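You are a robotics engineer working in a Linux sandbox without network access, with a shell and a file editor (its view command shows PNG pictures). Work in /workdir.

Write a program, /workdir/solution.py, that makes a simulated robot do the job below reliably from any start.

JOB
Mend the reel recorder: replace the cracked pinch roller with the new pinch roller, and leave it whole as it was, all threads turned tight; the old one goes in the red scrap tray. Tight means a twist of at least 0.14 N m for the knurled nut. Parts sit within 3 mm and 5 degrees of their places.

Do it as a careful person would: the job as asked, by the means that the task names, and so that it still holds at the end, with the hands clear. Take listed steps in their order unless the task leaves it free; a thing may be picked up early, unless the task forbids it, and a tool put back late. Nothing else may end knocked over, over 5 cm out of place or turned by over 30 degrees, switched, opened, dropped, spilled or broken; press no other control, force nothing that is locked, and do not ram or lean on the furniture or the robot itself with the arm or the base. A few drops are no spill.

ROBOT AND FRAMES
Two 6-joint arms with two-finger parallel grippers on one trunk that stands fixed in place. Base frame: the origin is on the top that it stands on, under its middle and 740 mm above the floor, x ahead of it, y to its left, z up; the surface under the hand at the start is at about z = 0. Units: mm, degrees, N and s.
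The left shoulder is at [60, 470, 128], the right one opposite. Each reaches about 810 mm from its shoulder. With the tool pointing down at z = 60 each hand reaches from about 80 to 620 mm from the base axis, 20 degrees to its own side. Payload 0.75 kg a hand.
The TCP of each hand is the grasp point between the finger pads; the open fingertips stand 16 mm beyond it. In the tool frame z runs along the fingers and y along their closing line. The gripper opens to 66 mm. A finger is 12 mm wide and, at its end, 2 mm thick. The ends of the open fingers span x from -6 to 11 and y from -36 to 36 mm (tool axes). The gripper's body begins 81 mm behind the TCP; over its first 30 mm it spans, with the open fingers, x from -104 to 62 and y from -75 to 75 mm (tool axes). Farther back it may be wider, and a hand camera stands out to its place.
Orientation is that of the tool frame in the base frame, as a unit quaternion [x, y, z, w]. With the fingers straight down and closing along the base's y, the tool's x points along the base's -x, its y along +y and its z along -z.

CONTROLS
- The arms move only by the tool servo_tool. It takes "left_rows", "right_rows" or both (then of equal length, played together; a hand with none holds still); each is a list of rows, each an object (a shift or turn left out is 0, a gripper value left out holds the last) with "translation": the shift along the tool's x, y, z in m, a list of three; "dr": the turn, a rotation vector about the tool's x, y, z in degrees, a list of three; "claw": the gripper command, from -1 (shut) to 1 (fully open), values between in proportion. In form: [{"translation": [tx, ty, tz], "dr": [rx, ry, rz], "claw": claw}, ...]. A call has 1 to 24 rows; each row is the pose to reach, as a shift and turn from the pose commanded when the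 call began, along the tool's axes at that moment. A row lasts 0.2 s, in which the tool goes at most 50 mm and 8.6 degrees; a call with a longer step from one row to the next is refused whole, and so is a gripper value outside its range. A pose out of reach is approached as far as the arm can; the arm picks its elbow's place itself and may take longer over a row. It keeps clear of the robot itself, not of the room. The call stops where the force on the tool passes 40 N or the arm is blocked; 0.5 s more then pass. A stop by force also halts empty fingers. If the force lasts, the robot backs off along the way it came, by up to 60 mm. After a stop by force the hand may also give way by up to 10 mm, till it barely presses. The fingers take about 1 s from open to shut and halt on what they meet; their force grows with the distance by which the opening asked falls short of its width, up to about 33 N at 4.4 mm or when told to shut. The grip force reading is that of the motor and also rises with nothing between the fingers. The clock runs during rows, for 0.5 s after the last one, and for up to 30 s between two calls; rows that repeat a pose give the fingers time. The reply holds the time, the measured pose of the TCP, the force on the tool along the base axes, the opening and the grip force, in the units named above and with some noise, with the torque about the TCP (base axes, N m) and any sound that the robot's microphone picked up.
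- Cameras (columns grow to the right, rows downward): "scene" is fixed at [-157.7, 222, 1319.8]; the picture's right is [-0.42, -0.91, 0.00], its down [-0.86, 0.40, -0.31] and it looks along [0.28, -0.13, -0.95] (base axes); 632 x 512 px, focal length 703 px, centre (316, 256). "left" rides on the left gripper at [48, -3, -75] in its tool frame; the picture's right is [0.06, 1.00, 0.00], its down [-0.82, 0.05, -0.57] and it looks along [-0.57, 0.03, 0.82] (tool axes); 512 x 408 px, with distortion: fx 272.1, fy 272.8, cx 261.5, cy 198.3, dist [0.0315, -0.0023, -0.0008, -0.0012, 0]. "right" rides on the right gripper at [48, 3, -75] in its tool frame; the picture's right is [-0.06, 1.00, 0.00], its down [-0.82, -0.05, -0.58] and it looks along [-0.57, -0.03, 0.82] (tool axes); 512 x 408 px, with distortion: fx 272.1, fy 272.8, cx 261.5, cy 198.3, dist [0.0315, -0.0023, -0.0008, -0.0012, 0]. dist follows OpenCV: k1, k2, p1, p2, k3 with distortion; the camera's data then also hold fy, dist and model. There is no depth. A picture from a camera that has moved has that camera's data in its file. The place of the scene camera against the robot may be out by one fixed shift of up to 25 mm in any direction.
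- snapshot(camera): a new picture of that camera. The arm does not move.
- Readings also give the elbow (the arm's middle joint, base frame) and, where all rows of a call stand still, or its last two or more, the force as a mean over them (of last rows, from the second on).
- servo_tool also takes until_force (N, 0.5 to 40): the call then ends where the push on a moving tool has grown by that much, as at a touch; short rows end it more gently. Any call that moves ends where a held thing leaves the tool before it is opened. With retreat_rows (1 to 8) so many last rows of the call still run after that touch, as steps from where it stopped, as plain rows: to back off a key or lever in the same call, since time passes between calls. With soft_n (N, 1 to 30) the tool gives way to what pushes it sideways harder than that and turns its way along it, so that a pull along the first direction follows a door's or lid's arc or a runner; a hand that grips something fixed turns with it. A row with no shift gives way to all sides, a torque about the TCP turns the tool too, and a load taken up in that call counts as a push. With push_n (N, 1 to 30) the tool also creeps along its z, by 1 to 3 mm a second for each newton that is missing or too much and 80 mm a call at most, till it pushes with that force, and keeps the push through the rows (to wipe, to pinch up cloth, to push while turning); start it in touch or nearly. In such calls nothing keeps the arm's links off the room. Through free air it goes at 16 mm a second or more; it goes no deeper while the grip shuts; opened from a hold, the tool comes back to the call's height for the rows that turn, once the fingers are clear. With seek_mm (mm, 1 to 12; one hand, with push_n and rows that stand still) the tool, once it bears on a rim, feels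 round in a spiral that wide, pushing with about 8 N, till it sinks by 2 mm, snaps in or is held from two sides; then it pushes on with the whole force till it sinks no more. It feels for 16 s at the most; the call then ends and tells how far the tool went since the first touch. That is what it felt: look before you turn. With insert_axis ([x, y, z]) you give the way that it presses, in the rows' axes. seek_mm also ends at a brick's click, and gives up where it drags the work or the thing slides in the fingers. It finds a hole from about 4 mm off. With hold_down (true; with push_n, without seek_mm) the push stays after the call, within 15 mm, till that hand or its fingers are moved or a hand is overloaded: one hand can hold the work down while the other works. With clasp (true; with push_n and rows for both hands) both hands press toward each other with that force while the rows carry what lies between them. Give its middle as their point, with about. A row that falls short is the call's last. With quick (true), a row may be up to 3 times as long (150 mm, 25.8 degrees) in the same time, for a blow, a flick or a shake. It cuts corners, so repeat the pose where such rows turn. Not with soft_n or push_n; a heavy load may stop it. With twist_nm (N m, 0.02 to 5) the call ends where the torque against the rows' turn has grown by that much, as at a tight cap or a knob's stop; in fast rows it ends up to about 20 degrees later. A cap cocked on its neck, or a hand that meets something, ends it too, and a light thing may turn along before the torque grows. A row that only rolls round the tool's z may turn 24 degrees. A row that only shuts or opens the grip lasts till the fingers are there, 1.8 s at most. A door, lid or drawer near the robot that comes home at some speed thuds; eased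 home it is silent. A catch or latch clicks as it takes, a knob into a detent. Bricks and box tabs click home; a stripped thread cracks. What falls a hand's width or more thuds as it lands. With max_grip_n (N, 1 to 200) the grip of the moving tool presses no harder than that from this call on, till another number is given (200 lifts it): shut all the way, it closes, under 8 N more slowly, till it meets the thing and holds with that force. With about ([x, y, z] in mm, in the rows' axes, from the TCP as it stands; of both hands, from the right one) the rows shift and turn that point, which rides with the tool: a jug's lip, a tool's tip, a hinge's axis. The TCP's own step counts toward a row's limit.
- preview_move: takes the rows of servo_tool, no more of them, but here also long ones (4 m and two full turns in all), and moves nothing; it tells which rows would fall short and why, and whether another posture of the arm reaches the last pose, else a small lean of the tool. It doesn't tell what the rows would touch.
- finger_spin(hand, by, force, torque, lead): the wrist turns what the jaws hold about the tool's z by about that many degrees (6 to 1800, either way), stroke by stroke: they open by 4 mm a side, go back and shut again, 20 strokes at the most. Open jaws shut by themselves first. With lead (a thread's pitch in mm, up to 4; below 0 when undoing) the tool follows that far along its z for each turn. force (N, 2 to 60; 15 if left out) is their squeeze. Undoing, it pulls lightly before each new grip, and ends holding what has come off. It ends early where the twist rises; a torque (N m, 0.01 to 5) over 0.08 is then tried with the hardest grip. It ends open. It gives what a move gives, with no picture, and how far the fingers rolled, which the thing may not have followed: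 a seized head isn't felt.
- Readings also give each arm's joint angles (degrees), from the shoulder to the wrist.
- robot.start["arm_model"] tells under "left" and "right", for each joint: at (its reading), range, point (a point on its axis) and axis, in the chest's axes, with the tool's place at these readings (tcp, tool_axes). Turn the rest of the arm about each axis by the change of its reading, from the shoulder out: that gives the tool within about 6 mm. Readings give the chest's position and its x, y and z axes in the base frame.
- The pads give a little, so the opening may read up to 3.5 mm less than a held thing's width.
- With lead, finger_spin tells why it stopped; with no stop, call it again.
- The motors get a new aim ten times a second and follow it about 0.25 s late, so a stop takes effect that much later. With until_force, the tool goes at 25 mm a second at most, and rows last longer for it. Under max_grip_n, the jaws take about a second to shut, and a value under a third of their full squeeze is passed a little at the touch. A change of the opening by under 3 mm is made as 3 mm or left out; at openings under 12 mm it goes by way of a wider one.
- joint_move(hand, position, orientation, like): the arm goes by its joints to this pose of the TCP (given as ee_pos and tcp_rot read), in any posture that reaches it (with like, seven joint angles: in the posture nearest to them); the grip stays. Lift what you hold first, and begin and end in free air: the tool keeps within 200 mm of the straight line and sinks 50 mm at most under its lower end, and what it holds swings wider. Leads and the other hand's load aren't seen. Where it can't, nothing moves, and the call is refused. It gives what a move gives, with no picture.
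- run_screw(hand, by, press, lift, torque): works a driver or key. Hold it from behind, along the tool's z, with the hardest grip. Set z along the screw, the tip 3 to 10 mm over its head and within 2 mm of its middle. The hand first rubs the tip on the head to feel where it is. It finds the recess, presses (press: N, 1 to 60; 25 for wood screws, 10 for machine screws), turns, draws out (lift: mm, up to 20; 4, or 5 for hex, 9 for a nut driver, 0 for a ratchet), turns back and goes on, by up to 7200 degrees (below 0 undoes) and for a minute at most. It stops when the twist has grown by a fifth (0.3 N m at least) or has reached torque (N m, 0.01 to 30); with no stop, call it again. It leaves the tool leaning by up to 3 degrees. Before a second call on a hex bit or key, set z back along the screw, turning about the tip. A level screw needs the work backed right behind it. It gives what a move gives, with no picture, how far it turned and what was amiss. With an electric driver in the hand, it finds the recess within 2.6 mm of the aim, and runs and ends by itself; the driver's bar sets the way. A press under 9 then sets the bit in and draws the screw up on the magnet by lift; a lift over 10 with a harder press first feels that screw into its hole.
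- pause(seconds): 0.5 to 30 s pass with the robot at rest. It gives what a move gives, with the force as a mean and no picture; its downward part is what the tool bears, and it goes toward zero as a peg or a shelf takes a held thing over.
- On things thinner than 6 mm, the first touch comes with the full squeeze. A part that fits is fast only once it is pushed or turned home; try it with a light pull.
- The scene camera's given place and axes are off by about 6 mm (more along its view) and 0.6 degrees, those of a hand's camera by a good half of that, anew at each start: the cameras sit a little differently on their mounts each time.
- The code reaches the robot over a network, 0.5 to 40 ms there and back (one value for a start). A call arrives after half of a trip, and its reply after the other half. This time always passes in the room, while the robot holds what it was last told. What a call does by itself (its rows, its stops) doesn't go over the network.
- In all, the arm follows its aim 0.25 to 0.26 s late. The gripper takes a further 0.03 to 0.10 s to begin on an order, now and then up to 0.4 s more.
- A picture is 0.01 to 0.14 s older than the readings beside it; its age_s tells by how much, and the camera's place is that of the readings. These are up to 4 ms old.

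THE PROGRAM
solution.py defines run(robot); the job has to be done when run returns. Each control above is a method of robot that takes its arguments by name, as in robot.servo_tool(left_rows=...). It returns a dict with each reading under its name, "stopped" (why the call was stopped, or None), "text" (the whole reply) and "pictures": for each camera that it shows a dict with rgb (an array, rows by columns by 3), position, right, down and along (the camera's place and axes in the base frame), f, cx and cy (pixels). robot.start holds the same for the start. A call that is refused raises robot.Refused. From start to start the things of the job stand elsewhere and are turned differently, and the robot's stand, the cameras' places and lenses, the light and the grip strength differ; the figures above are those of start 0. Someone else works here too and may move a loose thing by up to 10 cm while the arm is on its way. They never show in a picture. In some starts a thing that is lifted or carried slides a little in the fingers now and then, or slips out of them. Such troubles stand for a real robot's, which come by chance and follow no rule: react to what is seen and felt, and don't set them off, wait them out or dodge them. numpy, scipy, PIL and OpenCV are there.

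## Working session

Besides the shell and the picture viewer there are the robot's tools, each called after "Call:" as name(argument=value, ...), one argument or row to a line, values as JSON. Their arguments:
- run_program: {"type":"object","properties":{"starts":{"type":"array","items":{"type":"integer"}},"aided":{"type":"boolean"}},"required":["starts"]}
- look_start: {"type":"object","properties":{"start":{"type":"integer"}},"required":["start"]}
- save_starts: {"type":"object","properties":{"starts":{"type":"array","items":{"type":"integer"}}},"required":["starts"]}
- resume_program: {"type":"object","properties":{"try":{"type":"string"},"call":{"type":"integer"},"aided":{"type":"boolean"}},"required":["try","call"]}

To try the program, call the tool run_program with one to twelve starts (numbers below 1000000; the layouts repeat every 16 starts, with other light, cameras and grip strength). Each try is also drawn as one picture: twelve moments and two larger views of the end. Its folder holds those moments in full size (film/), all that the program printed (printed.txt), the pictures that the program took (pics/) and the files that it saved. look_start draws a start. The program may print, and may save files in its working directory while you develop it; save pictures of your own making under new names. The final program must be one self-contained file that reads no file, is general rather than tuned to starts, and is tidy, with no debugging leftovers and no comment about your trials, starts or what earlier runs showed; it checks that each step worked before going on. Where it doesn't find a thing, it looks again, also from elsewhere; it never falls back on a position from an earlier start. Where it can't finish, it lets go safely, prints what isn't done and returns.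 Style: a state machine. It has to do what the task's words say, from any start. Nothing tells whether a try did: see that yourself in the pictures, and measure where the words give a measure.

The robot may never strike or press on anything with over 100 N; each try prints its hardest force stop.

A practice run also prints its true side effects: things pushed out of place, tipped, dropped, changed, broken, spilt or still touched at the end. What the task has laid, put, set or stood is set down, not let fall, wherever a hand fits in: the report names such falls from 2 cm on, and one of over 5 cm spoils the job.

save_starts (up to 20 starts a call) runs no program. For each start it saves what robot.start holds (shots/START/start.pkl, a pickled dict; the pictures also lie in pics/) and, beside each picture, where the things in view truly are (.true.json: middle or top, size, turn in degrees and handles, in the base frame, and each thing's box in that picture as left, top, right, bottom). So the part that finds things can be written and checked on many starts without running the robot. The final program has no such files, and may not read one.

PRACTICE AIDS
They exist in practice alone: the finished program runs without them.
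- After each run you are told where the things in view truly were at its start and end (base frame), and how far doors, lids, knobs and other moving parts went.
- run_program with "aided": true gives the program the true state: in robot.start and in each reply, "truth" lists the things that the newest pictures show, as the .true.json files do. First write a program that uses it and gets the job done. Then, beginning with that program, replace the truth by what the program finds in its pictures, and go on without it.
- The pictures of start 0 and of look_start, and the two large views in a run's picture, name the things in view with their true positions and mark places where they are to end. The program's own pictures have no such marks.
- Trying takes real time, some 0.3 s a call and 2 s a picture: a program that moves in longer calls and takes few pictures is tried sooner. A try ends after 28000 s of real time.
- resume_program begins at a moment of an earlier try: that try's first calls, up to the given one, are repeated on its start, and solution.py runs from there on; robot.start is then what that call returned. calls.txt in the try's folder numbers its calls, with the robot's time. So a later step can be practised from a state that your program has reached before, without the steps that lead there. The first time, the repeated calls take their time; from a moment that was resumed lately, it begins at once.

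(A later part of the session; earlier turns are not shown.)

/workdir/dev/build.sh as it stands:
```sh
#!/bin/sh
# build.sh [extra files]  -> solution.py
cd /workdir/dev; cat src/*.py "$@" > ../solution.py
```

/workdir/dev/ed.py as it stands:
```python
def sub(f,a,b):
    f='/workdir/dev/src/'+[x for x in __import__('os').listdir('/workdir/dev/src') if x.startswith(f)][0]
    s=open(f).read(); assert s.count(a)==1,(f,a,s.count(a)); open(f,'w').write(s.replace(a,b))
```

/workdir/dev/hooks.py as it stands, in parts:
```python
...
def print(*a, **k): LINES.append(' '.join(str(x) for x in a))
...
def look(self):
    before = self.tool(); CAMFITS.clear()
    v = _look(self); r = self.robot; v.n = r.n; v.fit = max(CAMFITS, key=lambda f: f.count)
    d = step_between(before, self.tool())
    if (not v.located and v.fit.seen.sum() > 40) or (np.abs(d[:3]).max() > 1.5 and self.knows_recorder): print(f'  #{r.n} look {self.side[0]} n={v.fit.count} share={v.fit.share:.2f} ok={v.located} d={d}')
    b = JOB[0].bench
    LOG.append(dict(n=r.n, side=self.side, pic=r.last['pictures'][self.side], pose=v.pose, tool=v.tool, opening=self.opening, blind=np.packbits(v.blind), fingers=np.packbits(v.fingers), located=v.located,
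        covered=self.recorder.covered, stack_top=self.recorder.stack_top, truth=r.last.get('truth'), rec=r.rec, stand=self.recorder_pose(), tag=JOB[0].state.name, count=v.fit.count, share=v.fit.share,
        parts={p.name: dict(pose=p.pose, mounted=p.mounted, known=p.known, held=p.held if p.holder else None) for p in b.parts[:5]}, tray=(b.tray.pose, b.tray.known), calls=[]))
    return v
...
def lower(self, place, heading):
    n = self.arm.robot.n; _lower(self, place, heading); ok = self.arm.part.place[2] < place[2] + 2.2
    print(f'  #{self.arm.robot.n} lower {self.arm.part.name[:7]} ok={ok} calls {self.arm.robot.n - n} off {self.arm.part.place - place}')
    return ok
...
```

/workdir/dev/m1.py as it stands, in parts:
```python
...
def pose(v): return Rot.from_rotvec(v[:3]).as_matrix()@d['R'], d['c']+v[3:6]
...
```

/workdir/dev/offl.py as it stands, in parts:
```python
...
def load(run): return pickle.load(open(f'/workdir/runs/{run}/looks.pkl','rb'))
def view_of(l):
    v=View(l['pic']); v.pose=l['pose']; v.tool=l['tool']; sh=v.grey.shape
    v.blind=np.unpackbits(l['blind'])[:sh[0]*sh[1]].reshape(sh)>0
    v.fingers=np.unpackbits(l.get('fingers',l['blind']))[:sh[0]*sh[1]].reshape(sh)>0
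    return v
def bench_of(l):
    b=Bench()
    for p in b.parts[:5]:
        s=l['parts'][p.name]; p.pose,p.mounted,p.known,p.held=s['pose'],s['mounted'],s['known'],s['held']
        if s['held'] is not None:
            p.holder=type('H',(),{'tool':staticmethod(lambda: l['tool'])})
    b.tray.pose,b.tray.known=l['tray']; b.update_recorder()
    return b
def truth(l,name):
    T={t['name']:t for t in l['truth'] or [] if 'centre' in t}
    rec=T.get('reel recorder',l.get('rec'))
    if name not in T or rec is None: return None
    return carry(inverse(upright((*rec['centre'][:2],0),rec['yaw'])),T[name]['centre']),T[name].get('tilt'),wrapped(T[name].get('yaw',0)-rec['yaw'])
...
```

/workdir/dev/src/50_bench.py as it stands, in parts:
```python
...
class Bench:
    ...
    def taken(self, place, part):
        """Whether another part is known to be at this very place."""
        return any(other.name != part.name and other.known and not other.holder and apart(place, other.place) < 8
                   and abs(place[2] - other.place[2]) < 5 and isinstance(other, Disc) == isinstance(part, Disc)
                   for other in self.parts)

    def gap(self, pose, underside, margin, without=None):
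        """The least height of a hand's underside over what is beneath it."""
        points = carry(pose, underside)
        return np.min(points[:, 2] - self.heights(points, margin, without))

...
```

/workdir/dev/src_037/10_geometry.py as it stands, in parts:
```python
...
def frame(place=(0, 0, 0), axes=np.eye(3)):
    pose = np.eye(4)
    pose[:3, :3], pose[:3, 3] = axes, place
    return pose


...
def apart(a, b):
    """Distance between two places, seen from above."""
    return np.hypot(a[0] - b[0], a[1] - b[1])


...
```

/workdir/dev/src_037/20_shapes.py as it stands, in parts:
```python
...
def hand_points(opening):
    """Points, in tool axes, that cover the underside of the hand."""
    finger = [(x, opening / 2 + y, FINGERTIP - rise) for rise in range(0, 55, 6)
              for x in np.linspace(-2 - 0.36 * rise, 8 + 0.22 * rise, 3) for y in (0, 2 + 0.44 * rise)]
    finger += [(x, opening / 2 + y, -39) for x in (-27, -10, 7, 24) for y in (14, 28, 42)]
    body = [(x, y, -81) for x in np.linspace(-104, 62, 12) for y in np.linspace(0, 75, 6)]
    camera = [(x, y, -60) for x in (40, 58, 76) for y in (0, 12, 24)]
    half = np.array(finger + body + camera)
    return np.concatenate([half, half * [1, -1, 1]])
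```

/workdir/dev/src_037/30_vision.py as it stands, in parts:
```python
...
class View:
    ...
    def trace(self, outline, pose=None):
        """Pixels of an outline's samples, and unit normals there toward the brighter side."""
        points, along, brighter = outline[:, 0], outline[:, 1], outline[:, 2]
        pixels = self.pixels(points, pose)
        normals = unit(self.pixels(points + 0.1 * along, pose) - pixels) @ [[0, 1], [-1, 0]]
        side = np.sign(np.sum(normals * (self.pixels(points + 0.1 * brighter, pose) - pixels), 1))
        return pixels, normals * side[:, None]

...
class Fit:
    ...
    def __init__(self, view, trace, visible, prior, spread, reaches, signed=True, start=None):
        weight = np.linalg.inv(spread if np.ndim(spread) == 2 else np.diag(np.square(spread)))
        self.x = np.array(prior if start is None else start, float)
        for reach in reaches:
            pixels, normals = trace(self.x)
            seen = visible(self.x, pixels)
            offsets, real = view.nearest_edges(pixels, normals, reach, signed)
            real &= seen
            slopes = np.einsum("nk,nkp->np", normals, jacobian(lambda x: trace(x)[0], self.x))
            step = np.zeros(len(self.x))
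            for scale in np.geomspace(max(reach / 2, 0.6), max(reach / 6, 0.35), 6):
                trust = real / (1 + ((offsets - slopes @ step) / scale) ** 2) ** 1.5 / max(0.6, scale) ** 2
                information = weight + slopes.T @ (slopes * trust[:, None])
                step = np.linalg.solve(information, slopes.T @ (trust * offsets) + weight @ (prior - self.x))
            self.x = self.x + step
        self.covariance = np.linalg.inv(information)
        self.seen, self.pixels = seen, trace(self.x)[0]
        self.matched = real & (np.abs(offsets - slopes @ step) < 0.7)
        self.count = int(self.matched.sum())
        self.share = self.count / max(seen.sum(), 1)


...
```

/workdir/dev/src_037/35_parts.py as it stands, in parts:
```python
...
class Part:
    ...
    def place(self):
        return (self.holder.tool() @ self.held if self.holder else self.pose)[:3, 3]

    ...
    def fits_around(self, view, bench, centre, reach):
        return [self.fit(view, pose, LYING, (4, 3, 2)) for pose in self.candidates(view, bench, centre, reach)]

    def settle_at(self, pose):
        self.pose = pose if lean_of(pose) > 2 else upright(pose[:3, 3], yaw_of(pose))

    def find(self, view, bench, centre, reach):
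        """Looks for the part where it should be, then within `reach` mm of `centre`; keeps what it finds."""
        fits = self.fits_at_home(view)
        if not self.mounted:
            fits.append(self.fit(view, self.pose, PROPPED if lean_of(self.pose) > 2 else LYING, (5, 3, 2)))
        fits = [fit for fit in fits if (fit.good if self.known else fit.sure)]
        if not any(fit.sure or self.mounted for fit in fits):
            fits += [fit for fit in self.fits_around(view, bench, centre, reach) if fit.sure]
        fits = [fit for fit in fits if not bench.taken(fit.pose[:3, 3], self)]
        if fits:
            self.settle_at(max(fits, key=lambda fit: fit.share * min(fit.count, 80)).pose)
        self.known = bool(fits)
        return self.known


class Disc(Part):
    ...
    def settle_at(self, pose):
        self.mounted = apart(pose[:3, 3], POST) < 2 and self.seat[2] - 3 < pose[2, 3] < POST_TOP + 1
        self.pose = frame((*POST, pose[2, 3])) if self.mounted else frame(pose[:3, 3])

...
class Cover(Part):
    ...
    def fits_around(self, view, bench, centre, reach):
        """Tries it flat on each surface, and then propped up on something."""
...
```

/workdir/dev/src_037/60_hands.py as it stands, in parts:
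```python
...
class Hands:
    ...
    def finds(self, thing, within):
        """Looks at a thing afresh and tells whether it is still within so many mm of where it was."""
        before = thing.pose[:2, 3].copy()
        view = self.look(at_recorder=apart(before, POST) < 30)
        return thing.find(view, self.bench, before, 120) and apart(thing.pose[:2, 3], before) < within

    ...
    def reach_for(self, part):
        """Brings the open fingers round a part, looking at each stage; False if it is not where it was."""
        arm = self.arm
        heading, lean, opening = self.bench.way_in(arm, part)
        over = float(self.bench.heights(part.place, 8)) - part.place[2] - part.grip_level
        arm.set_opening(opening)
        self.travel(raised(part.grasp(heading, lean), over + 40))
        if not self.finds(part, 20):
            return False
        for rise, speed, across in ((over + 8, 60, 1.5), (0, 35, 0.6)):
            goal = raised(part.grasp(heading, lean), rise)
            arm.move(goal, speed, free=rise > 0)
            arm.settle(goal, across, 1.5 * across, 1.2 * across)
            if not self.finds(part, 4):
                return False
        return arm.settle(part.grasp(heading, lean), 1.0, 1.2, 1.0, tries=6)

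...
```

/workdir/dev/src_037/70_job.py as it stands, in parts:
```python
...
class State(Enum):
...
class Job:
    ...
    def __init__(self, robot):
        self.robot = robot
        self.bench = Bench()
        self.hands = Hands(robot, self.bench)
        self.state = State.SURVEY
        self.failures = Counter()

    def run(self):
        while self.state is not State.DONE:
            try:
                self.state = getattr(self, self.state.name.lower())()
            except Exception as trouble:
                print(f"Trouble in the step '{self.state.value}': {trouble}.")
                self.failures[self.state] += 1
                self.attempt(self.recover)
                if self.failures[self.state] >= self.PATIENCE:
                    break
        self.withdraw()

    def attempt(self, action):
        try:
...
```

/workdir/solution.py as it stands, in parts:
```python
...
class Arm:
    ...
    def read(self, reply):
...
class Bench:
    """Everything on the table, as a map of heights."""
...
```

Call:
run_program(
  starts=[9,14,1],
  aided=true,
)

```text
start 9: the program ran to its end; ended at 429 s after 329 calls; force stops 0; side effects: none; picture: runs/037_start9/film.png
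truly, at the start (base frame, mm): reel recorder middle [195.0, 11.0, 58.0], turned -94.0 degrees; new pinch roller middle [151.0, 204.0, 19.0], turned -94.0 degrees; head cover middle [152.0, 14.0, 90.0], turned -94.0 degrees; red scrap tray top [138.0, -206.0, 16.0], turned -94.0 degrees; recorder project board middle [213.0, 10.0, 6.0], turned -94.0 degrees; red scrap tray middle [138.0, -206.0, 22.0], turned -94.0 degrees; recorder leaflet middle [563.0, 18.0, 133.0], turned -91.0 degrees; orange t-shirt middle [470.0, 494.0, 39.0], its own corners (two of the hem, then the upper outer ends) [[465.0, 413.0, 6.0], [447.0, 489.0, 5.0], [568.0, 510.0, 5.0], [397.0, 433.0, 7.0]], the middle of its top edge [523.0, 586.0, 6.0], 17% lying open; wash tub middle [480.0, 485.0, 43.0], turned -90.0 degrees
truly, at the end (base frame, mm): reel recorder middle [195.0, 11.0, 58.0], turned -94.0 degrees; new pinch roller middle [147.0, -10.0, 81.0], turned -89.0 degrees; dust washer middle [148.0, -10.0, 91.0], turned -95.0 degrees; knurled nut middle [213.0, -191.0, 18.0], turned 153.0 degrees; head cover middle [280.0, -226.0, 36.0], turned -93.0 degrees; cracked pinch roller middle [140.0, -207.0, 23.0], turned -93.0 degrees; red scrap tray top [139.0, -206.0, 16.0], turned -94.0 degrees; orange t-shirt middle [470.0, 494.0, 39.0], its own corners (two of the hem, then the upper outer ends) [[465.0, 413.0, 6.0], [447.0, 489.0, 5.0], [568.0, 510.0, 5.0], [397.0, 433.0, 7.0]], the middle of its top edge [523.0, 586.0, 6.0], 17% lying open; red scrap tray middle [139.0, -206.0, 22.0], turned -94.0 degrees; wash tub middle [480.0, 485.0, 43.0], turned -90.0 degrees
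Trouble in the step 'take off the head cover': the recorder is not where it was.

start 14: the program ran to its end; ended at 466 s after 372 calls; force stops 0; side effects: none; picture: runs/037_start14/film.png
truly, at the start (base frame, mm): reel recorder middle [261.0, -68.0, 58.0], turned -80.0 degrees; new pinch roller middle [171.0, 109.0, 19.0], turned -80.0 degrees; head cover middle [219.0, -76.0, 90.0], turned -80.0 degrees; red scrap tray top [259.0, -292.0, 16.0], turned -80.0 degrees; red scrap tray middle [259.0, -292.0, 22.0], turned -80.0 degrees; orange t-shirt middle [470.0, 494.0, 39.0], its own corners (two of the hem, then the upper outer ends) [[465.0, 413.0, 6.0], [447.0, 489.0, 5.0], [568.0, 510.0, 5.0], [397.0, 433.0, 7.0]], the middle of its top edge [523.0, 586.0, 6.0], 17% lying open; wash tub middle [480.0, 485.0, 43.0], turned -90.0 degrees; recorder project board middle [279.0, -65.0, 6.0], turned -80.0 degrees
truly, at the end (base frame, mm): reel recorder middle [261.0, -68.0, 58.0], turned -80.0 degrees; new pinch roller middle [220.0, -99.0, 81.0], turned -80.0 degrees; dust washer middle [220.0, -99.0, 91.0], turned -78.0 degrees; knurled nut middle [325.0, -260.0, 18.0], turned 167.0 degrees; head cover middle [402.0, -275.0, 36.0], turned -79.0 degrees; cracked pinch roller middle [262.0, -291.0, 23.0], turned -78.0 degrees; red scrap tray top [260.0, -292.0, 16.0], turned -80.0 degrees; red scrap tray middle [260.0, -292.0, 22.0], turned -80.0 degrees; orange t-shirt middle [470.0, 494.0, 39.0], its own corners (two of the hem, then the upper outer ends) [[465.0, 413.0, 6.0], [447.0, 489.0, 5.0], [568.0, 510.0, 5.0], [397.0, 433.0, 7.0]], the middle of its top edge [523.0, 586.0, 6.0], 17% lying open; wash tub middle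 [480.0, 485.0, 43.0], turned -90.0 degrees; recorder project board middle [279.0, -64.0, 6.0], turned -80.0 degrees
Trouble in the step 'take off the head cover': the recorder is not where it was.

start 1: the program ran to its end; ended at 483 s after 381 calls; force stops 0; side effects: none; picture: runs/037_start1/film.png
truly, at the start (base frame, mm): reel recorder middle [204.0, -60.0, 58.0], turned -90.0 degrees; new pinch roller middle [148.0, 130.0, 19.0], turned -90.0 degrees; head cover middle [161.0, -60.0, 90.0], turned -90.0 degrees; red scrap tray top [161.0, -280.0, 16.0], turned -90.0 degrees; orange t-shirt middle [470.0, 494.0, 39.0], its own corners (two of the hem, then the upper outer ends) [[465.0, 413.0, 6.0], [447.0, 489.0, 5.0], [568.0, 510.0, 5.0], [397.0, 433.0, 7.0]], the middle of its top edge [523.0, 586.0, 6.0], 17% lying open; wash tub middle [480.0, 485.0, 43.0], turned -90.0 degrees; red scrap tray middle [161.0, -280.0, 22.0], turned -90.0 degrees; recorder leaflet middle [552.0, 113.0, 133.0], turned -101.0 degrees
truly, at the end (base frame, mm): reel recorder middle [204.0, -60.0, 58.0], turned -90.0 degrees; new pinch roller middle [158.0, -84.0, 81.0], turned -90.0 degrees; dust washer middle [158.0, -84.0, 91.0], turned -89.0 degrees; knurled nut middle [240.0, -222.0, 18.0], turned 156.0 degrees; head cover middle [304.0, -291.0, 36.0], turned -90.0 degrees; cracked pinch roller middle [162.0, -281.0, 23.0], turned -91.0 degrees; red scrap tray top [161.0, -280.0, 16.0], turned -90.0 degrees; red scrap tray middle [161.0, -280.0, 22.0], turned -90.0 degrees; orange t-shirt middle [470.0, 494.0, 39.0], its own corners (two of the hem, then the upper outer ends) [[465.0, 413.0, 6.0], [447.0, 489.0, 5.0], [568.0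, 510.0, 5.0], [397.0, 433.0, 7.0]], the middle of its top edge [523.0, 586.0, 6.0], 17% lying open; wash tub middle [480.0, 485.0, 43.0], turned -90.0 degrees; recorder project board middle [222.0, -60.0, 6.0], turned -90.0 degrees; recorder leaflet middle [552.0, 113.0, 133.0], turned -101.0 degrees
Trouble in the step 'take off the head cover': the recorder is not where it was.
```

```bash
cd /workdir/dev; ./build.sh; cp -r src src_037; python3 - <<'EOF'
import ast, re, collections
s=open('/workdir/solution.py').read(); t=ast.parse(s)
names=collections.Counter(re.findall(r'[A-Za-z_]\w*', s))
defs=set()
for n in ast.walk(t):
    if isinstance(n,(ast.FunctionDef,ast.ClassDef)): defs.add(n.name)
    elif isinstance(n,ast.Name) and isinstance(n.ctx,ast.Store): defs.add(n.id)
    elif isinstance(n,ast.Attribute) and isinstance(n.ctx,ast.Store): defs.add(n.attr)
    elif isinstance(n,ast.alias): defs.add(n.asname or n.name)
print('used once:', sorted(d for d in defs if names[d]==1))
loads={n.attr for n in ast.walk(t) if isinstance(n,ast.Attribute) and isinstance(n.ctx,ast.Load)}
print('attrs never read:', sorted({n.attr for n in ast.walk(t) if isinstance(n,ast.Attribute) and isinstance(n.ctx,ast.Store)}-loads))
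for f in ast.walk(t):
    if isinstance(f,ast.FunctionDef):
        st={n.id for n in ast.walk(f) if isinstance(n,ast.Name) and isinstance(n.ctx,ast.Store)}|{a.arg for a in f.args.args}
        ld={n.id for n in ast.walk(f) if isinstance(n,ast.Name) and isinstance(n.ctx,ast.Load)}
        u=st-ld-{'_','self'}
        if u: print(f.name,f.lineno,u)
print(len(s.splitlines()), max(map(len,s.splitlines())), re.findall(r'open\(|truth|pickle|\n\n\n\n', s))
EOF
grep -n "^# ---" ../solution.py; sed -n 1,20p ../solution.py
```

```text
used once: ['fit_cover', 'fit_roller', 'fit_washer', 'remove_cover', 'remove_nut', 'remove_washer', 'scrap_roller', 'start_nut', 'survey', 'tighten_nut']
attrs never read: ['seen']
hidden_at 518 {'pose'}
has_its_colours 521 {'mask', 'view', 'pose'}
fits_at_home 524 {'view'}
usual_heading 566 {'arm'}
usual_heading 623 {'arm'}
find 784 {'bench'}
1822 120 ['\n\n\n\n']
22:# ---------------------------------------------------------------- geometry
140:# ---------------------------------------------------------------- shapes of the things
216:# ---------------------------------------------------------------- pictures
414:# ---------------------------------------------------------------- the loose things
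809:# ---------------------------------------------------------------- the arms
1152:# ---------------------------------------------------------------- the bench
1244:# ---------------------------------------------------------------- handling the parts
1624:# ---------------------------------------------------------------- the job
"""Mends the reel recorder: replaces its cracked pinch roller and puts everything back as it was.

A state machine takes off the head cover, the knurled nut and the dust washer, puts the cracked roller in the
scrap tray, and builds the recorder up again round the new roller. The arms' readings are too rough for this,
so each hand camera keeps measuring the hand against an edge model of the recorder. Units: mm, degrees, N.
"""

from collections import Counter
from enum import Enum
from itertools import product

import cv2
import numpy as np
from scipy.ndimage import gaussian_filter, map_coordinates
from scipy.spatial.transform import Rotation


class Trouble(Exception):
    """A step cannot be completed."""
```

```bash
cd /workdir/dev; python3 - <<'EOF'
import pickle, numpy as np
np.set_printoptions(suppress=True, precision=1)
for r in ('037_start1','037_start9','037_start14'):
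    L=pickle.load(open('../runs/%s/looks.pkl'%r,'rb')); last=None
    print(r)
    for l in L:
        cur=(l['tag'],tuple(l['tray'][0][:2,3].round()), tuple(l['parts']['head cover']['pose'][:2,3].round(-1)), tuple(l['parts']['knurled nut']['pose'][:2,3].round(-1)), tuple(l['parts']['new pinch roller']['pose'][:2,3].round(-1)))
        if cur!=last: print('  ',l['n'],cur[0],*[np.array(c) for c in cur[1:]])
        last=cur
EOF
grep -v "^#" ../runs/037_start1/log.txt | cut -c1-170
```

```text
037_start1
   6 SURVEY [215. -20.] [  0. -40.] [ 20. -50.] [-220.  -20.]
   18 SURVEY [215. -20.] [  0. -40.] [ 20. -50.] [-190.  -60.]
   29 REMOVE_COVER [167. -36.] [  0. -40.] [ 20. -50.] [-240.  -70.]
   42 REMOVE_COVER [222. -41.] [  0. -40.] [ 20. -50.] [-190.  -60.]
   73 REMOVE_COVER [222. -41.] [230. 100.] [ 20. -50.] [-190.  -60.]
   77 REMOVE_NUT [222. -41.] [230. 100.] [ 20. -50.] [-190.  -60.]
   200 REMOVE_NUT [222. -41.] [230. 100.] [200.  30.] [-190.  -60.]
   204 REMOVE_WASHER [222. -41.] [230. 100.] [200.  30.] [-190.  -60.]
   228 SCRAP_ROLLER [193.  24.] [230. 100.] [200.  30.] [-190.  -60.]
   247 SCRAP_ROLLER [222. -41.] [230. 100.] [200.  30.] [-190.  -60.]
   249 SCRAP_ROLLER [221. -42.] [230. 100.] [200.  30.] [-190.  -60.]
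   260 FIT_ROLLER [221. -42.] [230. 100.] [200.  30.] [-260.   10.]
   281 FIT_ROLLER [221. -42.] [230. 100.] [200.  30.] [-190.  -60.]
   303 FIT_ROLLER [221. -42.] [230. 100.] [200.  30.] [-100.  -60.]
   342 FIT_ROLLER [221. -42.] [230. 100.] [200.  30.] [ 20. -50.]
   346 FIT_WASHER [221. -42.] [230. 100.] [200.  30.] [ 20. -50.]
037_start9
   6 SURVEY [215. -20.] [  0. -40.] [ 20. -50.] [-220.  -20.]
   18 SURVEY [215. -20.] [  0. -40.] [ 20. -50.] [-190.  -60.]
   29 REMOVE_COVER [215.  -4.] [  0. -40.] [ 20. -50.] [-190.  -60.]
   42 REMOVE_COVER [222. -41.] [  0. -40.] [ 20. -50.] [-190.  -60.]
   62 REMOVE_COVER [222. -41.] [230. 100.] [ 20. -50.] [-190.  -60.]
   66 REMOVE_NUT [222. -41.] [230. 100.] [ 20. -50.] [-190.  -60.]
   185 REMOVE_NUT [222. -41.] [230. 100.] [200.  30.] [-190.  -60.]
   189 REMOVE_WASHER [222. -41.] [230. 100.] [200.  30.] [-190.  -60.]
   211 SCRAP_ROLLER [271.  24.] [230. 100.] [200.  30.] [-190.  -60.]
   229 SCRAP_ROLLER [222. -41.] [230. 100.] [200.  30.] [-190.  -60.]
   231 SCRAP_ROLLER [221. -40.] [230. 100.] [200.  30.] [-190.  -60.]
   242 FIT_ROLLER [221. -40.] [230. 100.] [200.  30.] [-200.   10.]
   262 FIT_ROLLER [221. -40.] [230. 100.] [200.  30.] [-190.  -60.]
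   289 FIT_ROLLER [221. -40.] [230. 100.] [200.  30.] [ 20. -50.]
   294 FIT_WASHER [221. -40.] [230. 100.] [200.  30.] [ 20. -50.]
037_start14
   6 SURVEY [215. -20.] [  0. -40.] [ 20. -50.] [-220.  -20.]
   18 SURVEY [215. -20.] [  0. -40.] [ 20. -50.] [-190.  -60.]
   29 REMOVE_COVER [254. -38.] [  0. -40.] [ 20. -50.] [-160.  -70.]
   42 REMOVE_COVER [222. -41.] [  0. -40.] [ 20. -50.] [-190.  -60.]
   66 REMOVE_COVER [222. -41.] [230. 100.] [ 20. -50.] [-190.  -60.]
   70 REMOVE_NUT [222. -41.] [230. 100.] [ 20. -50.] [-190.  -60.]
   188 REMOVE_NUT [222. -41.] [230. 100.] [200.  30.] [-190.  -60.]
   192 REMOVE_WASHER [222. -41.] [230. 100.] [200.  30.] [-190.  -60.]
   217 SCRAP_ROLLER [ 236. -106.] [230. 100.] [200.  30.] [-190.  -60.]
   245 SCRAP_ROLLER [217. -41.] [230. 100.] [200.  30.] [-190.  -60.]
   247 SCRAP_ROLLER [220. -40.] [230. 100.] [200.  30.] [-190.  -60.]
   259 FIT_ROLLER [220. -40.] [230. 100.] [200.  30.] [-230.  -90.]
   274 FIT_ROLLER [220. -40.] [230. 100.] [200.  30.] [-190.  -60.]
   292 FIT_ROLLER [220. -40.] [230. 100.] [200.  30.] [-100.  -60.]
   331 FIT_ROLLER [220. -40.] [230. 100.] [200.  30.] [ 20. -50.]
   335 FIT_WASHER [220. -40.] [230. 100.] [200.  30.] [ 20. -50.]
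CORRUPT recorder [56.2  1.6] -2.1220600971850736
  #29 look r n=43 share=0.14 ok=False d=[ 0.2  0.  -0.2 -0.  -0.  -0. ]
Trouble in the step 'take off the head cover': the recorder is not where it was.
  #55 settle r (0.6, 0.8999999999999999, 0.72) tries 10 ok=True miss [ 0.9 -0.1 -0.5  0.   0.1  0.1] stretch 0.77
  #57 grip head co open 44.1 force 32.6 held [ 0.2  0.  28.9]
  #59 TEXT ['heard: pop']
  #66 look r n=44 share=1.00 ok=True d=[-1.7  1.4  1.3 -0.1  0.2 -0. ]
  #210 grip dust wa open 20.1 force 19.2 held [ 0.8  0.  19.5]
CORRUPT tray [193.1  24.3]
  #236 grip cracked open 23.9 force 5.6 held [ 0.1  0.  19.3]
  #243 find red scr NO [193.1  24.3   0. ] score=0.00 err [-26.9  67.3   0. ] tilt 0 cpu 0.1
CORRUPT new [-259.2   13.8]
  #269 find new pin NO [-259.2   13.8   11.9] n=10 s=0.14 fits=3 err [-69.2  69.8  -0.6] tilt 0 cpu 0.2
  #272 find new pin NO [-259.2   13.8   11.9] n=32 s=0.94 fits=6 err [-69.2  69.8  -0.6] tilt 0 cpu 0.3
  #274 find new pin NO [-259.2   13.8   11.9] n=19 s=1.00 fits=6 err [-69.2  69.8  -0.6] tilt 0 cpu 0.2
  #276 find new pin NO [-259.2   13.8   11.9] n=19 s=0.20 fits=6 err [-69.2  69.8  -0.6] tilt 0 cpu 0.2
  #292 grip new pin open 23.2 force 18.7 held [-0.3 -0.  19.6]
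  #311 look r n=236 share=0.88 ok=True d=[ 0.5  1.9 -0.   0.   0.   0.1]
  #318 grip new pin open 23.2 force 19.1 held [ 0.1 -0.  18.7]
  #337 lower new pin ok=True calls 6 off [ 0.2 -0.6 -0.2]
  #356 grip dust wa open 20.1 force 19.7 held [-0.2 -0.  19.8]
  #373 lower dust wa ok=True calls 7 off [-0.1 -0.4  0. ]
The recorder is mended.
END calls 381 t=482.5 looks 85 settle tries mean 1.3 cpu 19
```

```bash
cd /workdir/dev; python3 - <<'EOF'
import pickle, numpy as np
np.set_printoptions(suppress=True, precision=1)
L=pickle.load(open('../runs/037_start1/looks.pkl','rb'))
for l in L:
    if 192<l['n']<260:
        T={t['name']:t for t in (l['truth'] or []) if 'centre' in t}
        print(l['n'],l['side'],l['tag'],l['tool'][:3,3],l['opening'],T.get('knurled nut',{}).get('centre'),T.get('knurled nut',{}).get('yaw'))
EOF
```

```text
194 right REMOVE_NUT [200.2  29.1  53.1] 22.0 [232.0, -260.0, 40.0] 156.0
200 right REMOVE_NUT [198.9  32.6  54.6] 38.0 [234.0, -259.0, 18.0] 156.0
204 right REMOVE_WASHER [ 24.9 -47.6 159.2] 38.0 [234.0, -259.0, 18.0] 156.0
206 right REMOVE_WASHER [ 25.  -46.2 127.3] 38.0 [234.0, -259.0, 18.0] 156.0
209 right REMOVE_WASHER [ 24.3 -45.  106.2] 38.0 [234.0, -259.0, 18.0] 156.0
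215 right REMOVE_WASHER [ 23.5 -45.3 139.5] 20.1 [234.0, -259.0, 18.0] 156.0
218 right REMOVE_WASHER [248.9  30.8  52.8] 20.1 [234.0, -259.0, 18.0] 156.0
224 right REMOVE_WASHER [248.7  32.4  52.7] 36.1 [234.0, -259.0, 18.0] 156.0
228 right SCRAP_ROLLER [ 24.2 -47.5 160.1] 40.3 [240.0, -222.0, 18.0] 156.0
231 right SCRAP_ROLLER [ 25.1 -45.5 128.2] 40.3 None None
235 right SCRAP_ROLLER [ 24.2 -45.4  93. ] 40.3 None None
241 right SCRAP_ROLLER [ 22.8 -46.8 139.2] 23.2 [240.0, -222.0, 18.0] 156.0
243 right SCRAP_ROLLER [192.   23.8  85.6] 23.2 [240.0, -222.0, 18.0] 156.0
245 right SCRAP_ROLLER [191.1  -5.8 169. ] 23.2 [240.0, -222.0, 18.0] 156.0
247 right SCRAP_ROLLER [223.1 -39.8  87. ] 23.2 None None
249 right SCRAP_ROLLER [221.6 -41.3  57.9] 23.2 None None
255 right SCRAP_ROLLER [219.  -42.9  61.8] 39.1 [240.0, -222.0, 18.0] 156.0
```

```bash
cd /workdir/dev; python3 - <<'EOF'
import pickle, glob, numpy as np
np.set_printoptions(suppress=True, precision=0)
for d in sorted(glob.glob('/workdir/runs/0[23]*_start*/looks.pkl')):
    r=d.split('/')[3]
    if r[:3] not in ('024','025','026','030','036','037'): continue
    L=pickle.load(open(d,'rb')); last={}
    for l in L:
        for t in (l.get('truth') or []):
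            n=t['name']
            if n not in l['parts'] and n!='red scrap tray' or 'centre' not in t: continue
            if n in l['parts'] and l['parts'][n]['held'] is not None: last.pop(n,None); continue
            c=np.array(t['centre'])
            if n in last:
                p,y,k,tool=last[n]
                if np.linalg.norm(c-p)>6 and abs(c[2]-p[2])<2: print(r,n,l['tag'],k,l['n'],'shift',c-p,'turn',t.get('yaw',0)-y,'tool',tool,l['tool'][:3,3])
            last[n]=(c,t.get('yaw',0),l['n'],l['tool'][:3,3])
EOF
```

```text
024_start11 dust washer FIT_WASHER 261 264 shift [31.  5.  0.] turn -3.0 tool [150.  -9. 187.] [262.  31.  74.]
025_start12 new pinch roller FIT_ROLLER 227 229 shift [ 54. -14.   0.] turn -3.0 tool [-189.  -57.   81.] [-190.  -56.   49.]
025_start16 red scrap tray SCRAP_ROLLER 211 217 shift [1. 8. 0.] turn 0.0 tool [221. -42.  54.] [219. -41.  59.]
025_start17 knurled nut SCRAP_ROLLER 187 205 shift [22. 22.  0.] turn 2.0 tool [249.  32.  50.] [222. -41.  85.]
026_start27 knurled nut SCRAP_ROLLER 191 195 shift [ 19. -24.   0.] turn -5.0 tool [250.  31.  49.] [ 24. -47. 160.]
030_start33 new pinch roller FIT_ROLLER 229 233 shift [23. 19.  0.] turn 0.0 tool [-150.  -10.  188.] [-190.  -58.   80.]
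030_start33 new pinch roller FIT_ROLLER 233 236 shift [19. 17.  0.] turn 4.0 tool [-190.  -58.   80.] [-204.  -41.   81.]
037_start1 knurled nut SCRAP_ROLLER 224 228 shift [ 6. 37.  0.] turn 0.0 tool [249.  32.  53.] [ 24. -48. 160.]
```

```bash
cd /workdir/dev; cat > e4.py <<'EOF'
from ed import sub
sub('50', '''    def gap(self, pose''', '''    def crowded(self, view, part):
        """Whether another disc has come to lie beside a loose part since it was last seen; notes its new place."""
        others = [disc for disc in self.discs
                  if disc.name != part.name and not disc.mounted and apart(disc.place, part.place) < 170]
        found = [(fit, disc) for disc in others for fit in disc.fits_around(view, self, part.place[:2], 60)
                 if fit.sure and apart(fit.pose[:3, 3], disc.place) > 8 and not self.taken(fit.pose[:3, 3], disc)]
        if found:
            fit, disc = max(found, key=lambda pair: pair[0].merit)
            disc.settle_at(fit.pose)
        return bool(found)

    def gap(self, pose''')
sub('35', 'key=lambda fit: fit.share * min(fit.count, 80)).pose)', 'key=lambda fit: fit.merit).pose)')
sub('30', '''        self.seen, self.pixels = seen, trace(self.x)[0]
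        self.matched = real & (np.abs(offsets - slopes @ step) < 0.7)
        self.count = int(self.matched.sum())
        self.share = self.count / max(seen.sum(), 1)
''', '''        self.count = int(np.sum(real & (np.abs(offsets - slopes @ step) < 0.7)))
        self.share = self.count / max(seen.sum(), 1)
        self.merit = self.share * min(self.count, 80)
''')
sub('60', '''        if not self.finds(part, 20):
            return False
''', '''        if not self.finds(part, 20) or (not part.mounted and self.bench.crowded(self.look(), part)):
            return False
''')
sub('20', '''    return np.concatenate([half, half * [1, -1, 1]])

''', '''    return np.concatenate([half, half * [1, -1, 1]])
''')
sub('70', '''        self.failures = Counter()
''', '''        self.failures = Counter()
        self.steps = {
            State.SURVEY: self.survey,
            State.REMOVE_COVER: self.remove_cover,
            State.REMOVE_NUT: self.remove_nut,
            State.REMOVE_WASHER: self.remove_washer,
            State.SCRAP_ROLLER: self.scrap_roller,
            State.FIT_ROLLER: self.fit_roller,
            State.FIT_WASHER: self.fit_washer,
            State.START_NUT: self.start_nut,
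            State.TIGHTEN_NUT: self.tighten_nut,
            State.FIT_COVER: self.fit_cover,
            State.CHECK: self.check,
        }
''')
sub('70', 'self.state = getattr(self, self.state.name.lower())()', 'self.state = self.steps[self.state]()')
EOF
python3 e4.py; grep -n "matched\|\.pixels\b[^(]\|\.seen" src/*.py; sed -i 's/v.fit.seen.sum() > 40/v.fit.count > 15/' hooks.py; cat offl.py
```

```text
import sys, pickle, subprocess, os, importlib
subprocess.run('cat /workdir/dev/src/*.py > /tmp/core.py', shell=True)
sys.path.insert(0,'/tmp')
from core import *
np.set_printoptions(suppress=True, linewidth=200, precision=2)
def load(run): return pickle.load(open(f'/workdir/runs/{run}/looks.pkl','rb'))
def view_of(l):
    v=View(l['pic']); v.pose=l['pose']; v.tool=l['tool']; sh=v.grey.shape
    v.blind=np.unpackbits(l['blind'])[:sh[0]*sh[1]].reshape(sh)>0
    v.fingers=np.unpackbits(l.get('fingers',l['blind']))[:sh[0]*sh[1]].reshape(sh)>0
    return v
def bench_of(l):
    b=Bench()
    for p in b.parts[:5]:
        s=l['parts'][p.name]; p.pose,p.mounted,p.known,p.held=s['pose'],s['mounted'],s['known'],s['held']
        if s['held'] is not None:
            p.holder=type('H',(),{'tool':staticmethod(lambda: l['tool'])})
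    b.tray.pose,b.tray.known=l['tray']; b.update_recorder()
    return b
def truth(l,name):
    T={t['name']:t for t in l['truth'] or [] if 'centre' in t}
    rec=T.get('reel recorder',l.get('rec'))
    if name not in T or rec is None: return None
    return carry(inverse(upright((*rec['centre'][:2],0),rec['yaw'])),T[name]['centre']),T[name].get('tilt'),wrapped(T[name].get('yaw',0)-rec['yaw'])
def draw(v,outline,good=None,scale=2,im=None,col=(0,255,0)):
    if im is None: im=cv2.resize(np.ascontiguousarray(v.rgb[...,::-1].astype(np.uint8)),None,fx=scale,fy=scale,interpolation=cv2.INTER_CUBIC)
    px=v.pixels(outline[:,0] if outline.ndim==3 else outline)
    for k,p in enumerate(px):
        if np.abs(p).max()<2000: cv2.circle(im,tuple(((p+.5)*scale).astype(int).tolist()),1,col if good is None or good[k] else (0,0,255),-1)
    return im
```

```bash
cd /workdir/dev; cat > t_crowd.py <<'EOF'
from offl import *
import glob, time
from multiprocessing import Pool
def one(r):
    L=load(r); out=[]; n=0; hit=0; tot=0; cpu=0
    for l in L:
        for c in l['calls']:
            if c[0]!='find' or not c[4] or c[1] not in l['parts']: continue
            s=l['parts'][c[1]]
            if s['mounted'] or s['held'] is not None: continue
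            b=bench_of(l); part=[p for p in b.parts[:5] if p.name==c[1]][0]; part.pose=c[5]; part.known=True
            if part.mounted or l['tool'][2,3]-part.pose[2,3]<52 or l['tool'][2,3]-part.pose[2,3]>110: continue
            v=view_of(l); n+=1; t0=time.process_time()
            before={d.name:d.place.copy() for d in b.discs}
            if b.crowded(v,part):
                d=[d for d in b.discs if apart(d.place,before[d.name])>1][0]
                out.append(f'{r} #{l["n"]} {part.name}: {d.name} {before[d.name]} -> {d.place} true {truth(l,d.name)}')
                continue
            cpu=max(cpu,time.process_time()-t0)
            for d in b.discs:
                if d is not part and not d.mounted and apart(d.place,part.place)<56:
                    p=d.place.copy(); d.pose=frame(p+(0,-70,0)); tot+=1
                    ok=b.crowded(v,part) and apart(d.place,p)<5; hit+=ok
                    if not ok: out.append(f'  miss {r} #{l["n"]} {part.name}: {d.name} {p} {[ (x.name[:4],x.place) for x in b.discs]}')
                    d.pose=frame(p)
    return out,n,hit,tot,cpu
rs=[d.split('/')[3] for d in sorted(glob.glob('/workdir/runs/0*_start*/looks.pkl')) if d.split('/')[3][:3] in ('026','030','037')]
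with Pool(4) as P: R=P.map(one,rs)
for o in R:
    for x in o[0][:3]: print(x[:230])
print('looks',sum(o[1] for o in R),'hits',sum(o[2] for o in R),'of',sum(o[3] for o in R),'cpu',max(o[4] for o in R))
EOF
OMP_NUM_THREADS=1 timeout 550 python3 t_crowd.py | tail -40
```

```text
  miss 026_start27 #270 dust washer: knurled nut [199.85  30.87  11.72] [('knur', array([199.85, -39.13,  11.72])), ('dust', array([251.03,  30.38,  11.82])), ('crac', array([220.91, -41.47,  15.46])), ('new ', array([ 23.95, -45.
  miss 030_start37 #294 dust washer: knurled nut [199.69  30.02  12.2 ] [('knur', array([199.69, -39.98,  12.2 ])), ('dust', array([250.67,  31.08,  12.44])), ('crac', array([221.24, -40.89,  16.01])), ('new ', array([ 23.95, -45.
  miss 030_start43 #275 dust washer: knurled nut [199.04  30.84  11.41] [('knur', array([199.04, -39.16,  11.41])), ('dust', array([250.39,  29.85,  11.73])), ('crac', array([221.53, -41.87,  15.27])), ('new ', array([ 23.95, -45.
  miss 037_start1 #346 dust washer: knurled nut [199.57  31.24  11.87] [('knur', array([199.57, -38.76,  11.87])), ('dust', array([250.83,  30.2 ,  11.48])), ('crac', array([220.54, -42.12,  16.29])), ('new ', array([ 23.95, -45.9
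looks 166 hits 18 of 22 cpu 0.195299437
```

```bash
cd /workdir/dev; ./build.sh; cp ../solution.py final_038.py; python3 -c "
import sys; sys.path.insert(0,'/workdir'); import solution; print(solution.Bench().discs)"; awk 'length>120' ../solution.py; rm -rf ../__pycache__
```

```text
[<solution.Nut object at 0x7f0d0e6f8830>, <solution.Disc object at 0x7f0d0ee534d0>, <solution.CrackedRoller object at 0x7f0d0e6f8c20>, <solution.NewRoller object at 0x7f0d0e6f8d70>]
```

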